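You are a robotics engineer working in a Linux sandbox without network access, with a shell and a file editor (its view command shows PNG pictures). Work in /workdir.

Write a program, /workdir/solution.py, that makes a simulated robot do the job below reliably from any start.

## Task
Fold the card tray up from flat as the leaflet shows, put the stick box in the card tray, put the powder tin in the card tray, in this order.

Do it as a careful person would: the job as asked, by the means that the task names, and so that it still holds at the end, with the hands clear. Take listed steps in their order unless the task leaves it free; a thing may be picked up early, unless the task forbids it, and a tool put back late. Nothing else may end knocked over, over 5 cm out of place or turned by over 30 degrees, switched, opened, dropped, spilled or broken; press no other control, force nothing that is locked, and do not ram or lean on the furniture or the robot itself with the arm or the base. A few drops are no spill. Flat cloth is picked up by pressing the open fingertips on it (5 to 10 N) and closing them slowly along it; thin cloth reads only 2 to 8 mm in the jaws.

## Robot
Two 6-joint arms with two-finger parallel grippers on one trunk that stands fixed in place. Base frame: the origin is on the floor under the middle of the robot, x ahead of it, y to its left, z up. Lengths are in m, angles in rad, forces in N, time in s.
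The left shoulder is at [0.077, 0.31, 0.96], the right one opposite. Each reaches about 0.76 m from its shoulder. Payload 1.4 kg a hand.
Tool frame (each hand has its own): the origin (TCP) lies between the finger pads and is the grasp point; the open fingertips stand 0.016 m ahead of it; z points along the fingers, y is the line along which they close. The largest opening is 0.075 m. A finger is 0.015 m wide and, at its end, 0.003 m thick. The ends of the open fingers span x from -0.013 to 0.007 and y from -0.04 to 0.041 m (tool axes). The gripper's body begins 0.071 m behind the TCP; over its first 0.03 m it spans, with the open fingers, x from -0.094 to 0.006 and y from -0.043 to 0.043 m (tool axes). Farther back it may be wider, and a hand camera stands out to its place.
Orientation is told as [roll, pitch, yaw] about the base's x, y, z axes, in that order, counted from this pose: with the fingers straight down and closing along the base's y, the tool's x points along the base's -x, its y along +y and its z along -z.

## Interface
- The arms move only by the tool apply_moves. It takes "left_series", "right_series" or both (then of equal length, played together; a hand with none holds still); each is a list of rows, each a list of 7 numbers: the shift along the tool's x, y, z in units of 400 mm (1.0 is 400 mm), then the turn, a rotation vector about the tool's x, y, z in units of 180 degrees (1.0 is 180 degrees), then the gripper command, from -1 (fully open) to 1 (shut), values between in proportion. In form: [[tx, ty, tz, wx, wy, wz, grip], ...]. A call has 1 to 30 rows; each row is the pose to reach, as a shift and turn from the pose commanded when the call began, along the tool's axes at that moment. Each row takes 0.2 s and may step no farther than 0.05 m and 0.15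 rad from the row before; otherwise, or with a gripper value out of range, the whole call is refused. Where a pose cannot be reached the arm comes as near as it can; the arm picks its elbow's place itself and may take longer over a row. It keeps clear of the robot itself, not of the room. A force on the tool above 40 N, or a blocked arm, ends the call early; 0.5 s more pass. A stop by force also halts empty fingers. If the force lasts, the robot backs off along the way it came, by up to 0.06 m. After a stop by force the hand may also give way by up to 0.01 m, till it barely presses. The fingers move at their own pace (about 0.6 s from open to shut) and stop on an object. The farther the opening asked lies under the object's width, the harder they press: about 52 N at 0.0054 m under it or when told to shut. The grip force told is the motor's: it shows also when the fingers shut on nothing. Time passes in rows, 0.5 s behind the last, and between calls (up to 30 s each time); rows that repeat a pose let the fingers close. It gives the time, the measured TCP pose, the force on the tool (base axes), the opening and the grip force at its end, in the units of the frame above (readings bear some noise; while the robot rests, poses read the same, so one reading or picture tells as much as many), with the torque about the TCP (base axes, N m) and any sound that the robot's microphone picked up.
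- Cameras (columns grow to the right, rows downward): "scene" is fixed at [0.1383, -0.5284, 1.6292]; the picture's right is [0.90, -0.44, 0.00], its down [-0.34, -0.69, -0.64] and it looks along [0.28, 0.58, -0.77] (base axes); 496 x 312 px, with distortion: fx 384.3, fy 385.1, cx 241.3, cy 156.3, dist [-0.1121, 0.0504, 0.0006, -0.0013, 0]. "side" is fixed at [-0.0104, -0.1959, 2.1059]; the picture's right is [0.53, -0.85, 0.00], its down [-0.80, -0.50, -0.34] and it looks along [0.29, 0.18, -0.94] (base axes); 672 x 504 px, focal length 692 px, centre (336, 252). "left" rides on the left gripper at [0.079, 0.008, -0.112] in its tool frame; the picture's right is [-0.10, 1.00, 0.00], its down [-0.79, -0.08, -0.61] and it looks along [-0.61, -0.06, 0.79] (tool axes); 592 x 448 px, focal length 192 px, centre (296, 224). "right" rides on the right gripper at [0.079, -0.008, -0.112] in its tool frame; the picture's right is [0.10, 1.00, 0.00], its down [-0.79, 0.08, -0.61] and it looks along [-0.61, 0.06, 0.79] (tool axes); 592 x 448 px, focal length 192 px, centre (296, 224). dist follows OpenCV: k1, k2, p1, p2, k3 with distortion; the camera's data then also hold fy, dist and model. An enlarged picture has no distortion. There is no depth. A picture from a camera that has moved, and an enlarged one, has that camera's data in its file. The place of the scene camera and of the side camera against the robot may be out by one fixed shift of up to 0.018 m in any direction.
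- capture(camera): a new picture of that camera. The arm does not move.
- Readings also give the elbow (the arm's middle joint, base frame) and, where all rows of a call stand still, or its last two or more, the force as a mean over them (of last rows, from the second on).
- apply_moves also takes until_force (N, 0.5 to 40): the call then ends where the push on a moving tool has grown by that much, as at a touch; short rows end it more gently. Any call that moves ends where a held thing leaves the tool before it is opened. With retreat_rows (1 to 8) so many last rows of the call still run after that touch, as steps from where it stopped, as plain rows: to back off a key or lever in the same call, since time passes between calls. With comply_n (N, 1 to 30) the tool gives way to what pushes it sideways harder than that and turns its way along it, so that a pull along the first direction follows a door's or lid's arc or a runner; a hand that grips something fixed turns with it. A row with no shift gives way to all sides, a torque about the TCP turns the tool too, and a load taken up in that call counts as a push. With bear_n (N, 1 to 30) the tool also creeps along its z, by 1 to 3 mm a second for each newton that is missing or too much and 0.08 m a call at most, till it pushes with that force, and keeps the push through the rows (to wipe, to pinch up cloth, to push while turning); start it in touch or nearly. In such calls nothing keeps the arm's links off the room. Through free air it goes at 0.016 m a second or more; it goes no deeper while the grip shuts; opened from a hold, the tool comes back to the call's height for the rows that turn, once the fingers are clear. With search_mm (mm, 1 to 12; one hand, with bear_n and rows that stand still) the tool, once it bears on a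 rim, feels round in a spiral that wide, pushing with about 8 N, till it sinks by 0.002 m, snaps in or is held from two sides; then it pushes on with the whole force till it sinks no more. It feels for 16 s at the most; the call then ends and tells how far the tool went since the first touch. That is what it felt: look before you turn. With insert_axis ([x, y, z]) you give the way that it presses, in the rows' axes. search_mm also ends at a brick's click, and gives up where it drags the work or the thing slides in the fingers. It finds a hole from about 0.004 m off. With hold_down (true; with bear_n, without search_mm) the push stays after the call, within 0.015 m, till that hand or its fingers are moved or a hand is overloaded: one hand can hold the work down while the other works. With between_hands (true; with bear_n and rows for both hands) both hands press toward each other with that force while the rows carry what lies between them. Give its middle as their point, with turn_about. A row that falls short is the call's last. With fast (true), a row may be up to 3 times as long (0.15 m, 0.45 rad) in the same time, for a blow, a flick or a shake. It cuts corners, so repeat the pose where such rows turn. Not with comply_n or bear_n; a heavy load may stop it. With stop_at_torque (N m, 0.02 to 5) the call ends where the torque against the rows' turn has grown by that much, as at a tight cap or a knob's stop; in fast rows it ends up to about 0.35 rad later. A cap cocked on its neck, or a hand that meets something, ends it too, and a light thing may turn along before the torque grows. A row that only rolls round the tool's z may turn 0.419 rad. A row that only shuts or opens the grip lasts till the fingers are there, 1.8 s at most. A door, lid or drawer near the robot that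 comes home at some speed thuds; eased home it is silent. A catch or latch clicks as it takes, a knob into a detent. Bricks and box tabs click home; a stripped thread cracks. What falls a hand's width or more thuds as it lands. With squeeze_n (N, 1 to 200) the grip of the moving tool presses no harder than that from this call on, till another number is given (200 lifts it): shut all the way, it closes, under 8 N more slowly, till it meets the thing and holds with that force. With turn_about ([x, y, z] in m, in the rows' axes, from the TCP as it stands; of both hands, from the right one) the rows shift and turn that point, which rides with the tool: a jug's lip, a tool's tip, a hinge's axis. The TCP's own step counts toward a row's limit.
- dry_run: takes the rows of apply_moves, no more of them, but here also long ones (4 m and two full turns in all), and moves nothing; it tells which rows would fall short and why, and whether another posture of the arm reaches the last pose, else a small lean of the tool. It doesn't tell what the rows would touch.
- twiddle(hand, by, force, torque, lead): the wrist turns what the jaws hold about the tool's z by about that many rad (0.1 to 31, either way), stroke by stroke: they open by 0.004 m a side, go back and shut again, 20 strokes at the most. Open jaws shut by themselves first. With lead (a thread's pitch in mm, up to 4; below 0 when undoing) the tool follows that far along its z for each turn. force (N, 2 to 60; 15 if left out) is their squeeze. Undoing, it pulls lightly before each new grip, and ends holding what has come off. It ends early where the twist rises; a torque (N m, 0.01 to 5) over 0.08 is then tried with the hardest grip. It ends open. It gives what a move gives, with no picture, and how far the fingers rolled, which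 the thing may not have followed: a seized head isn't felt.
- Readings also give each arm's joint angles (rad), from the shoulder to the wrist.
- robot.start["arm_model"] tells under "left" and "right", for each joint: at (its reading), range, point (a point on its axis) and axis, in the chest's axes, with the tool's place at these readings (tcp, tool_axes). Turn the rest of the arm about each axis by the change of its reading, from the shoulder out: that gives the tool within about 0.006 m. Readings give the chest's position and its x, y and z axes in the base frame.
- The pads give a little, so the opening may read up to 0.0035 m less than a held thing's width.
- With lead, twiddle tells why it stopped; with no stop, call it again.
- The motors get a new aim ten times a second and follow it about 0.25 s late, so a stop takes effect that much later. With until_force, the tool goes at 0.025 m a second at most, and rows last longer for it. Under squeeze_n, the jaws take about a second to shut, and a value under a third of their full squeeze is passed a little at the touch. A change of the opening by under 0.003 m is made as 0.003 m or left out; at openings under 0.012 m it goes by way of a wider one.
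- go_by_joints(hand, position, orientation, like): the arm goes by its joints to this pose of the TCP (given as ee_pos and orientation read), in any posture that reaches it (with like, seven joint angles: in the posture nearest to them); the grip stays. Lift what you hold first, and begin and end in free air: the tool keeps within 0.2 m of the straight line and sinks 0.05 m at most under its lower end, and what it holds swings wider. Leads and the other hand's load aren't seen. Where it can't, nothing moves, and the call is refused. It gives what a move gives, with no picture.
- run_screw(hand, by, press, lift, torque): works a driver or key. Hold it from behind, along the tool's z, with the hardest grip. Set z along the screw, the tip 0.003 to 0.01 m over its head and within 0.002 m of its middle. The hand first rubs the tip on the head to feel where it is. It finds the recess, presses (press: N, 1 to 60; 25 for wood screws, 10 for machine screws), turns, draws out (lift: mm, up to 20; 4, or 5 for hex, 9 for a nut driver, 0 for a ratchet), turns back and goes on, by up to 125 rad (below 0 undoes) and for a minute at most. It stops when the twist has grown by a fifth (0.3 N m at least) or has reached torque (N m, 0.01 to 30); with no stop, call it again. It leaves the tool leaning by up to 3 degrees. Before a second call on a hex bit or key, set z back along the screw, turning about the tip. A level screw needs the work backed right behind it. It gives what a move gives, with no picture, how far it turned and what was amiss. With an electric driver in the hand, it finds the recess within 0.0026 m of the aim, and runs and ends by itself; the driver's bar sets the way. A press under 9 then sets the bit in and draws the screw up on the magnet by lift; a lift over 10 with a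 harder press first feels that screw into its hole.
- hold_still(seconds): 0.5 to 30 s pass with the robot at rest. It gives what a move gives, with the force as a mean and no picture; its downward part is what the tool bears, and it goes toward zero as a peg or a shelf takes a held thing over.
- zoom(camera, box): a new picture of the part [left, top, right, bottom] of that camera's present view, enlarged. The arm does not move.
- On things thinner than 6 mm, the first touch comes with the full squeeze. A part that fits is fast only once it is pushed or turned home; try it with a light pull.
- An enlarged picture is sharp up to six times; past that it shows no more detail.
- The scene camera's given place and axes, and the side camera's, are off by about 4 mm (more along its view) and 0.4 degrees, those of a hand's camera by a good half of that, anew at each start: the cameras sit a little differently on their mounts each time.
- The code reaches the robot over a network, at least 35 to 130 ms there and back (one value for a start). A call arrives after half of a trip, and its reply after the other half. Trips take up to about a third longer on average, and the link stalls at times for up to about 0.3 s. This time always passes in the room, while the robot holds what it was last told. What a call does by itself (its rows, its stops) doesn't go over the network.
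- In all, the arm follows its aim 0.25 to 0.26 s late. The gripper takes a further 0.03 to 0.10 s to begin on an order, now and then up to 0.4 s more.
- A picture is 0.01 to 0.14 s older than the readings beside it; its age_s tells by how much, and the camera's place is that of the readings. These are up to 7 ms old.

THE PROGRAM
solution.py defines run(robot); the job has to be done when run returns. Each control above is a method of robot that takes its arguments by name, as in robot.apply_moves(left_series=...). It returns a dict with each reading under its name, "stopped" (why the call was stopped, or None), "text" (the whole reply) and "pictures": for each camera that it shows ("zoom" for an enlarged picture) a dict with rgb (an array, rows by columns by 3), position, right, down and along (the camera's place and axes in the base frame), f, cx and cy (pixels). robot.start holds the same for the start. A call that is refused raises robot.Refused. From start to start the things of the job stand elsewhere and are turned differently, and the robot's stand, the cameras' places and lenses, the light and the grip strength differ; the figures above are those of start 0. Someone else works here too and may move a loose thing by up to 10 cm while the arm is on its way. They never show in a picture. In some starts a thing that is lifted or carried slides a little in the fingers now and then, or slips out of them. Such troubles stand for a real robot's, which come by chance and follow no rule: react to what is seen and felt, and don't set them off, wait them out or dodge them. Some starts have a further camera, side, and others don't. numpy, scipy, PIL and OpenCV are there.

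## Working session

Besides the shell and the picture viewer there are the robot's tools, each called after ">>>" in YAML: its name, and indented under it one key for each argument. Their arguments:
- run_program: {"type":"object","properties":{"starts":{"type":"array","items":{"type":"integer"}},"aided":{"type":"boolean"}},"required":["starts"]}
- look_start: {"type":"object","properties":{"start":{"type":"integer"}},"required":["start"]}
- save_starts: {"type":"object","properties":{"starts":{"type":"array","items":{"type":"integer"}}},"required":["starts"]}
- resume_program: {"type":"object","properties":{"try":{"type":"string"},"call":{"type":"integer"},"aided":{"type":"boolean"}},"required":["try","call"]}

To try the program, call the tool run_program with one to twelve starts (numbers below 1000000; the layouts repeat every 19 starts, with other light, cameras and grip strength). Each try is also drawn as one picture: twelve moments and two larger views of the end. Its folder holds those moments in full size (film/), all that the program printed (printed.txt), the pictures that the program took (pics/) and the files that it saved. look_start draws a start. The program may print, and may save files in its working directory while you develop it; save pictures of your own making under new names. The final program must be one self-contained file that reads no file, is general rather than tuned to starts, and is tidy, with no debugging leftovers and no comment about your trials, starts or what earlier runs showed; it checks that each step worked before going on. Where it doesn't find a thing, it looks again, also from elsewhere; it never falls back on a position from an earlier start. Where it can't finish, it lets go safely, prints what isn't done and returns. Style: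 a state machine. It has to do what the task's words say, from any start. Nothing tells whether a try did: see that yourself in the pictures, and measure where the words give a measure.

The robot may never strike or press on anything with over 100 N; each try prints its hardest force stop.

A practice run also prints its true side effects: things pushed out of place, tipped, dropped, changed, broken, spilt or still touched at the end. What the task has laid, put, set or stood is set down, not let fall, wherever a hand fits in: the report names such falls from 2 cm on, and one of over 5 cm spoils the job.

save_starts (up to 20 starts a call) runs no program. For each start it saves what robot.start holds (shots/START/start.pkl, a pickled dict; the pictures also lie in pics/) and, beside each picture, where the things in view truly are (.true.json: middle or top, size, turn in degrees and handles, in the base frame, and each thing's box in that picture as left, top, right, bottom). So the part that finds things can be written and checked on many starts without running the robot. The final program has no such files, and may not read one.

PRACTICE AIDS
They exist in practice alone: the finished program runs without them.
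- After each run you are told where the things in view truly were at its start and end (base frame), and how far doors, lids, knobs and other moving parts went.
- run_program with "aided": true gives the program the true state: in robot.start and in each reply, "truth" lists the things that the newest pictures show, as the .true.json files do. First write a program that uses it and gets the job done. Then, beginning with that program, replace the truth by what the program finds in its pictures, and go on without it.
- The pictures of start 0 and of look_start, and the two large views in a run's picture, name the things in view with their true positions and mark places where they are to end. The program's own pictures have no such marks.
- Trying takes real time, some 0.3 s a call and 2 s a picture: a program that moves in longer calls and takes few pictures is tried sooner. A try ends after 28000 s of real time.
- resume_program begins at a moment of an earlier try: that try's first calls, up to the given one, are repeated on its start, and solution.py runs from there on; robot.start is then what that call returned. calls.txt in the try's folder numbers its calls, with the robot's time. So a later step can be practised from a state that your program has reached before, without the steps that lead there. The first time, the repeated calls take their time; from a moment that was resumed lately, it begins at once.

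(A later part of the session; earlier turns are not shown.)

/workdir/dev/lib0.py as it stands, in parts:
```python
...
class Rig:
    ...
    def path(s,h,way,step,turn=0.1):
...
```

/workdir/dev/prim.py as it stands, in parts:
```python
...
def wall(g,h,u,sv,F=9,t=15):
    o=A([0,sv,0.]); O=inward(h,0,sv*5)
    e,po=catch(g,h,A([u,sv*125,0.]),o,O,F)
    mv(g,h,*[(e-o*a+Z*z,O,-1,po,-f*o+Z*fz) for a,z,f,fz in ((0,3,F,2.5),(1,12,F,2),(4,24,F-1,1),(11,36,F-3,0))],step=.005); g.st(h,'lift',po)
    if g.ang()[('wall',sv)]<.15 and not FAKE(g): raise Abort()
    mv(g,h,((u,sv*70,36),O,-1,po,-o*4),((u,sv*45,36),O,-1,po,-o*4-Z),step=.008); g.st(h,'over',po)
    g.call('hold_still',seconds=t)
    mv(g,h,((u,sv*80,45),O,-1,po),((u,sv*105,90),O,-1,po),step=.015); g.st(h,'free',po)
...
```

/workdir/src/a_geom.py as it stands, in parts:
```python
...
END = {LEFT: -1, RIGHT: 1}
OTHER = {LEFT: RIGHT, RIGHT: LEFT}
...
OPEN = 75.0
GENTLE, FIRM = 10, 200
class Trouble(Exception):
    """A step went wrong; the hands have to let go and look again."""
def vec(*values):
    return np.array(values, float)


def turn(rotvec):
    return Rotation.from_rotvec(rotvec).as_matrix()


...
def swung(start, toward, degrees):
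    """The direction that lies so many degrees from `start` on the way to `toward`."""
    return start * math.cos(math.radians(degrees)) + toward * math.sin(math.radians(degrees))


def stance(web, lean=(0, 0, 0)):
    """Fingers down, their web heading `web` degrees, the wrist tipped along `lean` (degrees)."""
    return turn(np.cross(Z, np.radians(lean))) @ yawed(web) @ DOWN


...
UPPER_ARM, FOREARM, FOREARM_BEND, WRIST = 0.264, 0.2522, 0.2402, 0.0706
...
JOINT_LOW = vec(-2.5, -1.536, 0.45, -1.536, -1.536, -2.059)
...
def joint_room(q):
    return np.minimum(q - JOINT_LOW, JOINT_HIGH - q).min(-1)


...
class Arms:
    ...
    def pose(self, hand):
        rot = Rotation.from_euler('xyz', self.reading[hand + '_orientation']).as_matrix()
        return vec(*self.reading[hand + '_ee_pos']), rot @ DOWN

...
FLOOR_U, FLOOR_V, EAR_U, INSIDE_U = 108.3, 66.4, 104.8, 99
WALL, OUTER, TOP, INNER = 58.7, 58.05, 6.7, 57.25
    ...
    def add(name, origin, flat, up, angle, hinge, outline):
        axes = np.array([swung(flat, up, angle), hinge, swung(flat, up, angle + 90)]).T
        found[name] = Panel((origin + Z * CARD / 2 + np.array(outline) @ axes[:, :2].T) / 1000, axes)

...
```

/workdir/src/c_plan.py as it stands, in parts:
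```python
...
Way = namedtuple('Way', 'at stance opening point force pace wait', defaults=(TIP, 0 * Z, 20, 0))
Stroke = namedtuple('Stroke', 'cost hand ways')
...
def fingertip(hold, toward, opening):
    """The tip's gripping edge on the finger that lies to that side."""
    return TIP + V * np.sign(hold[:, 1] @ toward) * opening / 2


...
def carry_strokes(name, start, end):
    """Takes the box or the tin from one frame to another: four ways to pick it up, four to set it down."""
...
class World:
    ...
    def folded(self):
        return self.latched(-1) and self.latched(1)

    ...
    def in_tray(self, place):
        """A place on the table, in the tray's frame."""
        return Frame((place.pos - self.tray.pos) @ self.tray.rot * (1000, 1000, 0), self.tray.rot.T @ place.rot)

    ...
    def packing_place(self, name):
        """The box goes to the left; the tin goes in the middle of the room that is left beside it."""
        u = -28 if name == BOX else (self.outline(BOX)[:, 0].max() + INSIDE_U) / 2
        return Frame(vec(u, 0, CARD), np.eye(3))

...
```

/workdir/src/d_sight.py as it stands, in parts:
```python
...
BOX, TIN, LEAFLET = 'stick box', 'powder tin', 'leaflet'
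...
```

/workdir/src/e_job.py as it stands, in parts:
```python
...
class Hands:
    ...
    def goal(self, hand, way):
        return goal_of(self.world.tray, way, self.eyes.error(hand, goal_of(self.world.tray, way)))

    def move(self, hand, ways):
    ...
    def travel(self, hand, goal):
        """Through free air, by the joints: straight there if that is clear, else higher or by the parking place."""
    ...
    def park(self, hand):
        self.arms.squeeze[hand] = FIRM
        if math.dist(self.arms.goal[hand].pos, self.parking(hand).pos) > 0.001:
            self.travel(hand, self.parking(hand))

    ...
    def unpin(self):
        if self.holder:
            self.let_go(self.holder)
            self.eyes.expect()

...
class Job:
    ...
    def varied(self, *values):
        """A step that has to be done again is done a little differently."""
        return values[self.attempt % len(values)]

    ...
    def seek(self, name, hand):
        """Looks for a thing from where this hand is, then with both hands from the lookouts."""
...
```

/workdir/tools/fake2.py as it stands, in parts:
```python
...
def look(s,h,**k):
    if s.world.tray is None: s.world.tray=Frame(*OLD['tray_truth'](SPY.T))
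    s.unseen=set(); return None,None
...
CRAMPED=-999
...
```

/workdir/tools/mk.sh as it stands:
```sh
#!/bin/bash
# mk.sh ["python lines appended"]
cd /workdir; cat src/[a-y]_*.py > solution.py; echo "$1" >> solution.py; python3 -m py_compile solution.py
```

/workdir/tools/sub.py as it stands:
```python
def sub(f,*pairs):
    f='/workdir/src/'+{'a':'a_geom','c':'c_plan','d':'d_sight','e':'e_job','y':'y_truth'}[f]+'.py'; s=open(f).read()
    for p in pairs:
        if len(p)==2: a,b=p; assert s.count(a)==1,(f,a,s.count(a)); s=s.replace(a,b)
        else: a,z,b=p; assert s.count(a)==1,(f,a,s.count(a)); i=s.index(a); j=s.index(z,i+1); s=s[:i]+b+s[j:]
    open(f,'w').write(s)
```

```bash
cd /workdir && cat src/y_truth.py; cat tools/sub.py; cat tools/fake2.py; head -8 runs/070_start3/out.txt | cut -c1-250; head -8 runs/070_start7/out.txt | cut -c1-250
```

```text
# ---- dev only: logging against the truth, resume
import pickle, os, json, glob, copy, time, traceback
np.set_printoptions(precision=3, suppress=True, linewidth=160)
OLD={}
exec(open('/workdir/dev/lib0.py').read()+open('/workdir/dev/vis0.py').read(),OLD)
STATE=None; STOP_AFTER=None; SLOW=(); MAX_TROUBLE=4
I=lambda v:np.round(v).astype(int)
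def say(*a): open('out.txt','a').write(re.sub(r' +',' ',' '.join(str(x) for x in a).replace('array','').replace('np.float64','')).replace('[ ','[')+'\n')
def plain(x):
    if isinstance(x,tuple) and hasattr(x,'_fields'): return ('NT',type(x).__name__,[plain(v) for v in x])
    if isinstance(x,dict): return {k:plain(v) for k,v in x.items()}
    if isinstance(x,(list,tuple)): return type(x)(plain(v) for v in x)
    return copy.copy(x)
def rich(x):
    if isinstance(x,tuple) and len(x)==3 and isinstance(x[0],str) and x[0]=='NT': return globals()[x[1]](*[rich(v) for v in x[2]])
    if isinstance(x,dict): return {k:rich(v) for k,v in x.items()}
    if isinstance(x,(list,tuple)): return type(x)(rich(v) for v in x)
    return copy.copy(x)
def parts(j): return dict(job=j,arms=j.arms,world=j.world,eyes=j.eyes,hands=j.hands)
def snap(j): return plain({n:{k:v for k,v in vars(o).items() if k not in('robot','reading','arms','world','eyes','hands')} for n,o in parts(j).items()})
def restore(j,st):
    for n,o in parts(j).items(): vars(o).update(rich(st[n]))
def true_folds(T):
    a={}; fl=-1 if T['card tray']['yaw']>0 else 1
    for n,t in T.items():
        if 'now' not in t or not n.startswith('card tray'): continue
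        w=n.split()[2:]; su=fl*(1 if 'right' in w else -1); sv=fl*(1 if 'back' in w else -1)
        a[('ear',su,sv) if 'ear' in w else ('outer',su) if 'outer' in w else ('inner',su) if 'inner' in w else ('top',su) if 'top' in w else ('wall',sv)]=t['now']
    return a
def fold_text(a):
    d=lambda *k:'%d'%round(a[k]) if k in a else '?'
    return ('W %s %s'%(d('wall',-1),d('wall',1))+''.join(' %s e %s %s o %s %s %s'%('LR'[su>0],d('ear',su,-1),d('ear',su,1),d('outer',su),d('top',su),d('inner',su)) for su in (-1,1))).replace(' o 0 0 0','').replace(' L e 0 0 R',' R').replace(' R e 0 0','')
class Spy:
    def __init__(s,robot): s.r=robot; s.start=robot.start; s.Refused=robot.Refused; s.n=0; s.log=[]; s.T=OLD['truth'](robot.start); s.marks={}; s.looks=[]; s.state=''; s.bad=0
    def __getattr__(s,name):
        def f(**k):
            s.n+=1; r=getattr(s.r,name)(**k); s.T.update(OLD['truth'](r)); q={a:b for a,b in r.items() if a!='truth'}
            if r.get('pictures'): q['pictures']={c:{a:b for a,b in p.items() if a!='rgb'} for c,p in r['pictures'].items()}
            s.log.append(dict(n=s.n,name=name,r=q,T=dict(s.T),state=s.state,goal=plain(J.arms.goal)))
            if r.get('heard'): say(' ',s.n,'HEARD',r['heard'])
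            for key in r:
                if 'reach' in key or 'clear' in key: say(' ',s.n,key,str(r[key])[-90:])
            return r
        return f
class Enough(Exception): pass
def wrap(cls,name):
    def deco(f):
        old=getattr(cls,name); g=lambda s,*a,**k:f(old,s,*a,**k); g.__name__=name; setattr(cls,name,g)
    return deco
def belief_error(lim=7):
    T=SPY.T
    if not T or J.world.tray is None or FAKE: return ''
    c,R=OLD['tray_truth'](T); t=J.world.tray; d=I((t.pos-c)@R*1000); yaw=math.degrees(rotvec(R.T@t.rot)[2]); tf=true_folds(T); F=dict(J.world.folds)
    for a in (tf,F):
        for su in (-1,1):
            if ('top',su) in a: a['top',su]+=a.pop(('inner',su),0)
    tf={k:v for k,v in tf.items() if k in F}
    bad=[f"{k[0][0]}{''.join('-+'[x>0] for x in k[1:])}={F[k]:.0f}/{tf[k]:.0f}" for k in tf if abs(F[k]-tf[k])>(lim if k[0] in('wall','outer') else 2*lim)]
    off=d-vars(SPY).get('d0',d); SPY.d0=d-off*.85
    if abs(off).max()>8: bad.append(f'tray{I(off)}')
    for n in SIZES:
        if n in J.world.things and n in T and math.dist(J.world.things[n].pos[:2]-t.pos[:2]+c[:2],T[n]['centre'][:2])>.02 and lim<7 and SPY.state[:4] in('surv','pack','clea'): bad.append(f"{n}{I(1000*(J.world.things[n].pos-t.pos+c-T[n]['centre']))}")
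    return 'ERR '+' '.join(bad) if bad else ''
def status():
    T=SPY.T
    if not T or FAKE: t=J.world.tray; return fold_text(J.world.folds)+f' @{I(t.pos[:2]*1000)} {heading(t.rot[:,1]):.0f}' if t else ''
    c,R=OLD['tray_truth'](T); return fold_text(true_folds(T))+f" @{I(c[:2]*1000)} {heading(R[:,1]):.0f}"+(f" tilt {T['card tray']['tilt']}" if T['card tray']['tilt']>1 else '')
def instrument():
    for name in 'survey clear_away slide_blank crease_walls move_tray fold_wall fold_ear raise_end roll_end seat_end pack recover'.split():
        @wrap(Job,name)
        def _(old,s,*a):
            SPY.marks[SPY.n]=snap(s); SPY.state=old.__name__+''.join(' '+str(x) for x in a); n=SPY.n; SPY.plan=''
            try: old(s,*a)
            except Trouble as t:
                say(n,SPY.state,SPY.plan,'TROUBLE',SPY.n,t,'|',status()); SPY.bad+=1
                if SPY.bad>=MAX_TROUBLE: raise Enough()
                raise
            say(n,SPY.state,SPY.plan,'|',status(),belief_error(6))
            if STOP_AFTER and SPY.state.startswith(STOP_AFTER): raise Enough()
    @wrap(Hands,'begin')
    def _(old,s,p):
        st=lambda w:f"{I(w.at[:2])}{round(heading(-w.stance[:,0]))}{I(np.degrees(-w.stance[:2,2]))}"
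        SPY.plan=f"room {p.room:.0f} {p.hand[0]} {st(p.ways[1])}"+(f" pin {st(p.pin)}" if p.pin else ''); return old(s,p)
    @wrap(Eyes,'look')
    def _(old,s,h,**k):
        SPY.looks.append((SPY.n+1,h,snap(J)|k)); r=old(s,h,**k); e=belief_error(12); key=re.sub(r'[-\d ]','',e)
        if e and key!=vars(SPY).get('lasterr'): say('   ',SPY.n,h[0],e)
        SPY.lasterr=key; return r
    @wrap(Hands,'move')
    def _(old,s,h,ways,**o):
        if not(SLOW and SPY.state.startswith(SLOW) and len(ways)>3): return old(s,h,ways,**o)
        for w in ways:
            old(s,h,[w],**o); p,R=s.arms.pose(h); er=s.eyes.error(h); dp,E=er[:3]/1000,turn(np.radians(er[3:])); c,Rt=s.world.tray
            say('  ',SPY.n,h[0],I(w.at),I(Rt.T@((p+dp-c)*1000+R@TIP+E@R@(w.point-TIP))-w.at),'F',I(Rt.T@s.arms.reading[h+'_force']),'w%.0f'%s.arms.opening(h),status())
def main(j): j.run()
def run(robot):
    global SPY,J,FAKE
    FAKE=type(robot).__name__=='Fake'; SPY=Spy(robot); J=Job(SPY); t=time.time(); c=time.process_time()
    if STATE:
        L=pickle.load(open(glob.glob(f'/workdir/runs/{STATE[0]}/log.pkl')[0],'rb')); restore(J,L['marks'][STATE[1]]); SPY.n=STATE[1]; SPY.T=[e for e in L['log'] if e['n']==STATE[1]][0]['T']|SPY.T
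    if not hasattr(Job,'done_'): instrument(); Job.done_=1
    try: main(J)
    except Enough: pass
    except Exception: say(traceback.format_exc()[-900:])
    finally:
        SPY.marks[SPY.n]=snap(J); say('END',SPY.n,'sim %.0f real %.0f cpu %.0f'%(J.arms.reading['time_s'],time.time()-t,time.process_time()-c))
        if not FAKE: pickle.dump(dict(log=SPY.log,marks=SPY.marks,looks=SPY.looks),open('log.pkl','wb'))
def sub(f,*pairs):
    f='/workdir/src/'+{'a':'a_geom','c':'c_plan','d':'d_sight','e':'e_job','y':'y_truth'}[f]+'.py'; s=open(f).read()
    for p in pairs:
        if len(p)==2: a,b=p; assert s.count(a)==1,(f,a,s.count(a)); s=s.replace(a,b)
        else: a,z,b=p; assert s.count(a)==1,(f,a,s.count(a)); i=s.index(a); j=s.index(z,i+1); s=s[:i]+b+s[j:]
    open(f,'w').write(s)
"""plans the whole job offline: python3 tools/fake2.py "range(19)" [v]"""
exec(open('/workdir/tools/vis.py').read())
from multiprocessing import Pool
class Fake:
    class Refused(Exception): pass
    def __init__(s,n): s.start,T=shot(n); s.start['truth']=list(T.values()); s.rows=0; s.n=n; s.worst=(99,'')
    def apply_moves(s,**k):
        r=dict(s.start,stopped=None,truth=[],pictures={},text=''); G=J.arms.goal
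        for h in HANDS:
            r[h+'_ee_pos']=G[h].pos; r[h+'_orientation']=OLD['to_rpy'](G[h].rot); r[h+'_grip_width']=G[h].opening/1000 or (.036 if SPY.state[:4] in('pack','clea') else .002)
            if h+'_series' in k:
                a=np.vstack([np.zeros(7),k[h+'_series']]); s.rows+=len(a)-1; Q=Rotation.from_rotvec(a[:,3:6]*math.pi)
                if np.linalg.norm(np.diff(a[:,:3],axis=0),axis=1).max()*.4>.05 or (Q[:-1].inv()*Q[1:]).magnitude().max()>.15: say('STEP TOO LONG')
        if k.get('squeeze_n')==10 and 'roll' in SPY.state: J.arms.clicks+=2
        return r
    def go_by_joints(s,**k): return dict(stopped=None)
    hold_still=capture=go_by_joints
def look(s,h,**k):
    if s.world.tray is None: s.world.tray=Frame(*OLD['tray_truth'](SPY.T))
    s.unseen=set(); return None,None
def locate(s,n,*a):
    T=SPY.T; s.world.things.setdefault(n,Block(vec(*T[n]['centre']),yawed(T[n]['yaw']*(n==BOX)),SIZES[n]/2000)); return True
class NoView:
    def camera(s,*a): pass
Eyes.look,Eyes.locate,Eyes.view=look,locate,lambda s,h:NoView()
table=lambda:rich(pickle.load(open(f'/workdir/shots/{SPY.r.n}/table.pkl','rb')))
find_leaflet=lambda *a:(1,table()[0]); find_rims=lambda *a:table()[1]
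CRAMPED=-999
@wrap(World,'plan')
def _(old,s,*a,**k):
    p=old(s,*a,**k)
    WHY[id(p.ways)]=why(s,p,k.get('touched',HINGES))
    if 'touched' in k and not SPY.plan: SPY.plan=f'room {p.room:.0f} <{WHY[id(p.ways)]}> {p.hand[0]} {p.room-p.score:.0f}'
    return p
WHY={}
def why(W,p,touched):
    R={}; B={}
    for tag,h,ways,t in [('',p.hand,p.ways,touched)]+([('P',OTHER[p.hand],[p.pin],HINGES[:2] if p.pin.at[2]>20 else ())] if p.pin else []):
        g=goal_of(W.tray,stacked(ways)); q=joints(h,g.pos,g.rot); q=np.stack([q,strained(h,q,g.wrench)]); b=B[tag]=arm_balls(h,q,g.opening)
        for j in range(6): R[f'{tag}j{j+1}']=2*np.degrees(np.minimum(q-JOINT_LOW,JOINT_HIGH-q)[...,j]).min()
        R[tag+'trunk']=1000*(np.minimum(*(block_gap(b,x) for x in TRUNK))-RADII)[...,:30].min(); R[tag+'table']=1000*(b[0,...,2]-RADII-W.tray.pos[2])[...,8:].min()
        for n,(bl,first,sl) in zip(W.things|panel_blocks(W.tray,W.folds),W.obstacles(t)): R[tag+(n[0] if isinstance(n,tuple) else n[-3:])+str(len(R))*0]=min(1000*(block_gap(b[0],bl)-RADII+sl)[...,first:].min(),R.get(tag+n[0],99))
    if p.pin: R['arms']=1000*arm_gap(B['P'],B['']).min(); R['grip']=pin_grip(stacked([p.pin]),p.ways)[0]/2
    k=min(R,key=R.get); return k if R[k]<p.room+1 else 'other'
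@wrap(Hands,'work')
def _(old,s,p): old(s,p)
_begin=Hands.begin
def begin(s,p): SPY.plan=SPY.plan.replace(f' {p.hand[0]} ',f' <{WHY[id(p.ways)]}> {p.hand[0]} ',1); return _begin(s,p)
Hands.begin=begin
def one(n):
    os.makedirs(f'/tmp/fake/{n}',exist_ok=True); os.chdir(f'/tmp/fake/{n}'); open('out.txt','w'); sys.stdout=open(os.devnull,'w')
    f=Fake(n); run(f); o=open('out.txt').read(); b=J.world.bench
    if len(sys.argv)>2 or 'Error' in o: return o
    return f'{n} {I(b.pos[:2]*1000)} {heading(b.rot[:,1]):.0f}: '+' '.join(re.sub('fold_|_end|_walls|_away| |stick|powder','',m[0]).replace('-1','-').replace('1','+')+' '+m[1]+m[2]+',' for m in re.findall(r'^\d+ (.*?) room (-?\d+) <(\w+)',o,re.M) if int(m[1])<12 or 'clear' in m[0])+' '+' '.join(re.findall('TROUBLE.*|STEP.*',o))[:100]
if __name__=='__main__':
    for o in Pool(2).imap(one,eval(sys.argv[1])): print(o)
0 survey | W 0 0 @[460 101] 19 
1 room 5 l [-75 135]0[0 5] pin [-20 -91]-151[-7 -12] 6
~~^^^^^^^^^^^^^^^^
 File "solution.py", line 1667, in <lambda>
 old=getattr(cls,name); g=lambda s,*a,**k:f(old,s,*a,**k); g.__name__=name; setattr(cls,name,g)
 ~^^^^^^^^^^^^^^
 File "solution.py", line 1710, in _
 if not(SLOW and SPY.state.startswith(SLOW) and len(ways)>3): return old(s,h,ways,**o)
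0 survey | W 0 0 @[443 148] 21 
1 room 5 l [-50 135]0[0 5] pin [0 -91]-150[13 -23] 20
line 1721, in run
 try: main(J)
 ~~~~^^^
 File "solution.py", line 1740, in main
 hands.move(hand,ways[1:4]); table=arms.held_up(hand); w=[x._replace(at=x.at+table) for x in ways]
 ~~~~~~~~~~^^^^^^^^^^^^^^^^
```

```bash
cd /workdir && cat > /tmp/e.py <<'E'
import sys; sys.path.insert(0,'tools')
from sub import sub
sub('c',
("""    \"\"\"Swings the floor up by this wall's edge, about the far wall's crease, and grips the wall.\"\"\"
    out = sv * V
""","""    \"\"\"Swings the floor up by this wall's edge, about the far wall's crease, and grips the wall.

    A hand that leans sideways is twisted for the first bite, so that its fingertip's low corner leads.
    \"\"\"
    out = sv * V
"""),
("""        hold = turn(V * END[hand] * math.radians(side)) @ stance(90 + 90 * END[hand], lean * out)
        hinge = vec(END[hand] * u, -sv * FLOOR_V, 0)
        ways = catch_ways(hinge, out, 2 * FLOOR_V + WALL, hold, 7, 28)
        ways += [Way(hinge + out * ahead + Z * up, hold, opening, fingertip(hold, out, opening), -out * push, 7, wait)
                 for ahead, up, opening, push, wait in ((143, 124, OPEN, 4, 0), (115, 138, OPEN, 3, 0),
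                                                        (110, 124, OPEN, 2, 0), (108, 124, 30, 1.5, 0),
                                                        (82, 124, 0, 1, 6))]
        yield Stroke(side / 5, hand, ways)
""","""        twisted, hold = (turn(V * END[hand] * math.radians(side)) @ stance(90 + END[hand] * (90 - sv * twist), lean * out)
                         for twist in (min(side, 10), 0))
        hinge = vec(END[hand] * u, -sv * FLOOR_V, 0)
        ways = catch_ways(hinge, out, twisted)[:14] + catch_ways(hinge, out, hold)[14:]
        ways += [Way(hinge + out * ahead + Z * up, hold, opening, fingertip(hold, out, opening), -out * push, 7, wait)
                 for ahead, up, opening, push, wait in ((143, 124, OPEN, 4, 0), (115, 138, OPEN, 3, 0),
                                                        (110, 124, OPEN, 2, 0), (108, 124, 30, 1.5, 0),
                                                        (82, 124, 0, 1, 6))]
        yield Stroke(side / 4, hand, ways)
"""),
("def catch_ways(hinge, out, length, hold, press, swing):","def slide_strokes",'''def catch_ways(hinge, out, hold):
    """Gets a finger under a long wall's flat edge and swings it up to 30 degrees about the hinge.

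    The fingertip lands on the table, slides lightly up to the edge and presses down beside it. It carries
    the edge by friction, far enough for the crease to keep some of the bend, and then takes a deeper bite.
    """
    point, length = fingertip(hold, out, OPEN), 2 * FLOOR_V + WALL

    def beside(ahead, up, push=0, down=0, pace=20):
        return Way(hinge + out * (length + ahead) + Z * up, hold, OPEN, point, -Z * down - out * push, pace)

    def carry(angle, pace, push=7, lift=1, wait=0):
        ray = swung(out, Z, angle)
        force = lift * swung(out, Z, angle + 90) - push * ray
        return Way(hinge + ray * length, hold, OPEN, point, force, pace, wait)

    return [beside(10, 90), beside(10, 12), beside(9, -2, pace=2), beside(9, 0, 0, 6),
            beside(0, -3, 9, 1, 1), beside(0, -1, 9, 0, 0.5), beside(0, -3, 5, 12), beside(0, -3, 7, 5, 2),
            carry(0.8, 1), carry(6, 4), carry(17, 8, wait=3), carry(28, 8, wait=3),
            carry(14, 8, lift=0), carry(8, 8, 0, 0), beside(10, 16, pace=8), beside(10, 5, pace=5),
            beside(0, 5, 6, pace=3), carry(10, 4, 6), carry(20, 8, 6), carry(30, 8, 4)]


'''),
("""    return np.minimum(1000 * trunk, 2 * np.degrees(joint_room(q)))
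""","""    longest, length = ((UPPER_ARM + FOREARM) * np.cos((elbow - FOREARM_BEND) / 2) for elbow in (JOINT_LOW[2], q[..., 2]))
    return np.minimum(1000 * np.minimum(trunk, longest - length), 2 * np.degrees(joint_room(q)))
"""))
sub('e',("self.varied(8, 8, 11, 6)","self.varied(6, 4, 8)"))
E
python3 /tmp/e.py && tools/mk.sh "MAX_TROUBLE=4" && OMP_NUM_THREADS=1 timeout 560 python3 tools/fake2.py "range(19)"
```

```text
0 [380   0] 0: clearbox 20other, raise+ 9arms, roll+ 6inner, raise- 8arms, roll- 6inner, 
1 [365   0] 0: raise+ 9arms, roll+ 6inner, raise- 8arms, roll- 6inner, 
2 [350   0] 0: clearbox 20other, crease 1Ptrunk, raise+ 9arms, roll+ 6inner, raise- 9arms, roll- 6inner, 
3 [395  15] -6: roll+ 3arms, raise- 8arms, roll- 6inner, 
4 [380   0] 0: raise+ 9arms, roll+ 6inner, raise- 8arms, roll- 6inner, 
5 [380 -15] 0: raise+ 9arms, roll+ 6inner, raise- 8arms, roll- 6inner, 
6 [410  15] 0: raise+ 8arms, roll+ 6inner, raise- 8arms, roll- 6inner, packtin 5ear, 
7 [380  15] 6: raise+ 9arms, roll+ 6inner, raise- 8arms, roll- 6inner, 
8 [395   0] 0: cleartin 20other, raise+ 8arms, roll+ 6inner, raise- 8arms, roll- 6inner, 
9 [380   0] 0: raise+ 9arms, roll+ 6inner, raise- 8arms, roll- 6inner, packbox 3other, TROUBLE 14 the tray is not where it was | W 0 0 @[477 -64] 20
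10 [335  30] 12: cleartin 20other, ear+- 2Ptrunk, raise+ 7arms, roll+ 6inner, ear-- -8trunk, raise- 8arms, roll- 6inner, 
11 [425  90] -6: clearbox 20other, roll+ 6inner, raise- 9arms, roll- 6inner, 
12 [365  15] 6: cleartin 20other, raise+ 9arms, roll+ 6inner, raise- 8arms, roll- 6inner, 
13 [395 -15] -6: clearbox 20other, roll+ 2arms, raise- 8arms, roll- 6inner, 
14 [395   0] 0: raise+ 8arms, roll+ 6inner, raise- 8arms, roll- 6inner, 
15 [395   0] 0: raise+ 8arms, roll+ 6inner, raise- 8arms, roll- 6inner, 
16 [365   0] 0: raise+ 9arms, roll+ 6inner, raise- 8arms, roll- 6inner, 
17 [380   0] 6: clearbox 20other, raise+ 9arms, roll+ 6inner, raise- 8arms, roll- 6inner, 
18 [380   0] 0: raise+ 9arms, roll+ 6inner, raise- 8arms, roll- 6inner, 
```

```bash
cd /workdir && cat > /tmp/e.py <<'E'
import sys; sys.path.insert(0,'tools')
from sub import sub
sub('e',
("""            self.travel(hand, self.goal(hand, way))
            self.eyes.look(hand)
            if math.dist(tray.pos""","""            goal = self.goal(hand, way)
            self.travel(hand, goal)
            self.eyes.look(hand)
            if math.dist(tray.pos"""),
("if math.dist(self.goal(hand, way).pos, self.arms.goal[hand].pos) < 0.008:","if math.dist(self.goal(hand, way).pos, goal.pos) < 0.008:"),
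("self.cleared, self.seated, self.attempt = set(), set(), 0","self.cleared, self.seated, self.set_down, self.attempt = set(), set(), set(), 0"),
("        if not world.packed(BOX) or not world.packed(TIN)","    def survey",'''        if not self.packed(BOX) or not self.packed(TIN) and world.packing_place(TIN).pos[0] > 66:
            return self.pack, BOX
        return None if self.packed(TIN) else (self.pack, TIN)

    def packed(self, name):
        return name in self.set_down and self.world.inside(name)

'''),
("""        self.carry(name, self.world.packing_place(name))
""","""        self.set_down.discard(name)
        self.carry(name, self.world.packing_place(name))
        self.set_down.add(name)
"""),
("    def carry(self, name, end):","    def seek(",'''    def carry(self, name, end):
        """Picks a thing up, sets it down and looks for it there. If it slips out, it is taken to lie under the hand."""
        arms, world, hands = self.arms, self.world, self.hands
        plan = self.approach(name, end)
        hand, thing = plan.hand, world.things[name]
        arms.squeeze[hand] = GENTLE
        hands.move(hand, plan.ways[:3])
        if arms.opening(hand) < 15:
            raise Trouble(f'the fingers missed the {name}')
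        try:
            hands.move(hand, plan.ways[3:4])
            hands.travel(hand, hands.goal(hand, plan.ways[4]))
            if world.folded():
                self.eyes.look(hand)
            hands.move(hand, plan.ways[4:])
        finally:
            world.things[name] = thing._replace(pos=arms.pose(hand)[0] * (1, 1, 0) + thing.pos * Z)
        self.seek(name, hand)
        hands.park(hand)

    def approach(self, name, end):
        """Follows a thing till it is seen to lie under the open hand. Gives the plan for carrying it."""
        world, hands, reached = self.world, self.hands, None
        hands.unpin()
        for _ in range(5):
            plan = world.plan(carry_strokes(name, world.in_tray(world.things[name]), end), touched=[name])
            if plan.room < CRAMPED:
                raise Trouble(f'the {name} is out of reach')
            above = hands.goal(plan.hand, plan.ways[0])
            if reached and reached[0] == plan.hand and math.dist(above.pos, reached[1]) < 0.012:
                return plan
            hands.park(OTHER[plan.hand])
            hands.travel(plan.hand, above)
            self.seek(name, plan.hand)
            reached = plan.hand, above.pos
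        raise Trouble(f'the {name} does not stay in one place')

'''),
("if name not in self.world.things or not self.world.packed(name)]","if not self.packed(name)]"))
sub('c',("def packed(self, name):","def inside(self, name):"))
E
python3 /tmp/e.py && grep -n "packed" src/*.py tools/*.py; python3 - <<'E'
s=open('/workdir/tools/fake2.py').read()
s=s.replace("""    T=SPY.T; s.world.things.setdefault(""","""    if n in s.world.things and math.dist(s.world.things[n].pos[:2],s.world.tray.pos[:2])<.07: s.world.things[n]=s.world.things[n]._replace(rot=s.world.tray.rot)
    T=SPY.T; s.world.things.setdefault(""")
open('/workdir/tools/fake2.py','w').write(s)
E
tools/mk.sh "MAX_TROUBLE=4" && OMP_NUM_THREADS=1 timeout 560 python3 tools/fake2.py "[9,0]" v
```

```text
src/e_job.py:208:        if not self.packed(BOX) or not self.packed(TIN) and world.packing_place(TIN).pos[0] > 66:
src/e_job.py:210:        return None if self.packed(TIN) else (self.pack, TIN)
src/e_job.py:212:    def packed(self, name):
src/e_job.py:411:        undone = [f'the {name} is not in the tray' for name in SIZES if not self.packed(name)]
0 survey | W 0 0 @[477 -64] 20 
4 crease_walls room 13 <grip> r [50 -135]180[0 -6] pin [-20 91]90[-27 0] | W 50 28 @[380 0] 0 
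49 fold_wall -1 room 18 <grip> r [80 -118]180[0 -10] pin [-50 0]117[-23 13] | W 85 28 L e -10 0 R e -10 0 @[380 0] 0 
63 fold_wall 1 room 18 <grip> l [-80 132]0[0 0] pin [50 -20]60[23 -13] | W 85 85 L e -10 -10 R e -10 -10 @[380 0] 0 
84 fold_ear 1 -1 room 19 <other> r [139 -97]-176[28 -11] pin [-70 -68]-1[-12 -4] | W 85 85 L e -10 -10 R e 86 -10 @[380 0] 0 
103 fold_ear 1 1 room 20 <other> r [141 102]146[29 8] pin [-70 68]1[-12 4] | W 85 85 L e -10 -10 R e 86 86 @[380 0] 0 
124 raise_end 1 room 9 <arms> r [238 0]90[24 0] pin [-80 -68]-2[-24 -4] | W 85 85 L e -10 -10 R e 86 86 o 50 17 2 @[380 0] 0 
148 roll_end 1 room 6 <inner> r [195 0]90[15 0] pin [-80 -66]0[-24 0] | W 85 85 L e -10 -10 R e 86 86 o 90 82 97 @[380 0] 0 
171 seat_end 1 room 20 <other> r [104 0]180[0 0] | W 85 85 L e -10 -10 R e 86 86 o 90 82 97 @[380 0] 0 
187 fold_ear -1 -1 room 20 <other> l [-139 -94]-4[-28 -11] pin [70 -66]180[12 0] | W 85 85 L e 86 -10 R e 86 86 o 90 82 97 @[380 0] 0 
202 fold_ear -1 1 room 20 <arms> l [-141 99]34[-29 8] pin [70 66]180[12 0] | W 85 85 L e 86 86 R e 86 86 o 90 82 97 @[380 0] 0 
223 raise_end -1 room 8 <arms> l [-238 0]90[-24 0] pin [80 66]180[24 0] | W 85 85 L e 86 86 o 50 17 2 R e 86 86 o 90 82 97 @[380 0] 0 
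247 roll_end -1 room 6 <inner> l [-195 0]90[-15 0] pin [80 66]180[24 0] | W 85 85 L e 86 86 o 90 82 97 R e 86 86 o 90 82 97 @[380 0] 0 
270 seat_end -1 room 20 <other> l [-104 0]0[0 0] | W 85 85 L e 86 86 o 90 82 97 R e 86 86 o 90 82 97 @[380 0] 0 
286 pack stick box room 3 <other> l 26 | W 85 85 L e 86 86 o 90 82 97 R e 86 86 o 90 82 97 @[380 0] 0 
301 pack powder tin room 20 <other> r 0 | W 85 85 L e 86 86 o 90 82 97 R e 86 86 o 90 82 97 @[380 0] 0 
END 332 sim 0 real 16 cpu 16

0 survey | W 0 0 @[354 -7] -29 
4 clear_away stick box room 20 <other> l 3 | W 0 0 @[354 -7] -29 
20 crease_walls room 19 <grip> l [-75 -135]0[0 -6] pin [-20 91]120[23 13] | W 50 28 @[380 0] 0 
60 fold_wall -1 room 18 <grip> r [80 -118]180[0 -10] pin [-50 0]117[-23 13] | W 85 28 L e -10 0 R e -10 0 @[380 0] 0 
74 fold_wall 1 room 18 <grip> l [-80 132]0[0 0] pin [50 -20]60[23 -13] | W 85 85 L e -10 -10 R e -10 -10 @[380 0] 0 
95 fold_ear 1 -1 room 20 <other> r [139 -97]-176[28 -11] pin [-70 -68]-1[-12 -4] | W 85 85 L e -10 -10 R e 86 -10 @[380 0] 0 
114 fold_ear 1 1 room 20 <other> r [141 102]146[29 8] pin [-70 68]1[-12 4] | W 85 85 L e -10 -10 R e 86 86 @[380 0] 0 
135 raise_end 1 room 9 <arms> r [238 0]90[24 0] pin [-80 -68]-2[-24 -4] | W 85 85 L e -10 -10 R e 86 86 o 50 17 2 @[380 0] 0 
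159 roll_end 1 room 6 <inner> r [195 0]90[15 0] pin [-80 -66]0[-24 0] | W 85 85 L e -10 -10 R e 86 86 o 90 82 97 @[380 0] 0 
182 seat_end 1 room 20 <other> r [104 0]180[0 0] | W 85 85 L e -10 -10 R e 86 86 o 90 82 97 @[380 0] 0 
198 fold_ear -1 -1 room 20 <other> l [-139 -94]-4[-28 -11] pin [70 -66]180[12 0] | W 85 85 L e 86 -10 R e 86 86 o 90 82 97 @[380 0] 0 
213 fold_ear -1 1 room 20 <arms> l [-141 99]34[-29 8] pin [70 66]180[12 0] | W 85 85 L e 86 86 R e 86 86 o 90 82 97 @[380 0] 0 
234 raise_end -1 room 8 <arms> l [-238 0]90[-24 0] pin [80 66]180[24 0] | W 85 85 L e 86 86 o 50 17 2 R e 86 86 o 90 82 97 @[380 0] 0 
258 roll_end -1 room 6 <inner> l [-195 0]90[-15 0] pin [80 66]180[24 0] | W 85 85 L e 86 86 o 90 82 97 R e 86 86 o 90 82 97 @[380 0] 0 
281 seat_end -1 room 20 <other> l [-104 0]0[0 0] | W 85 85 L e 86 86 o 90 82 97 R e 86 86 o 90 82 97 @[380 0] 0 
297 pack stick box room 20 <other> l 3 | W 85 85 L e 86 86 o 90 82 97 R e 86 86 o 90 82 97 @[380 0] 0 
311 pack powder tin room 20 <other> r 0 | W 85 85 L e 86 86 o 90 82 97 R e 86 86 o 90 82 97 @[380 0] 0 
END 341 sim 0 real 18 cpu 18
```

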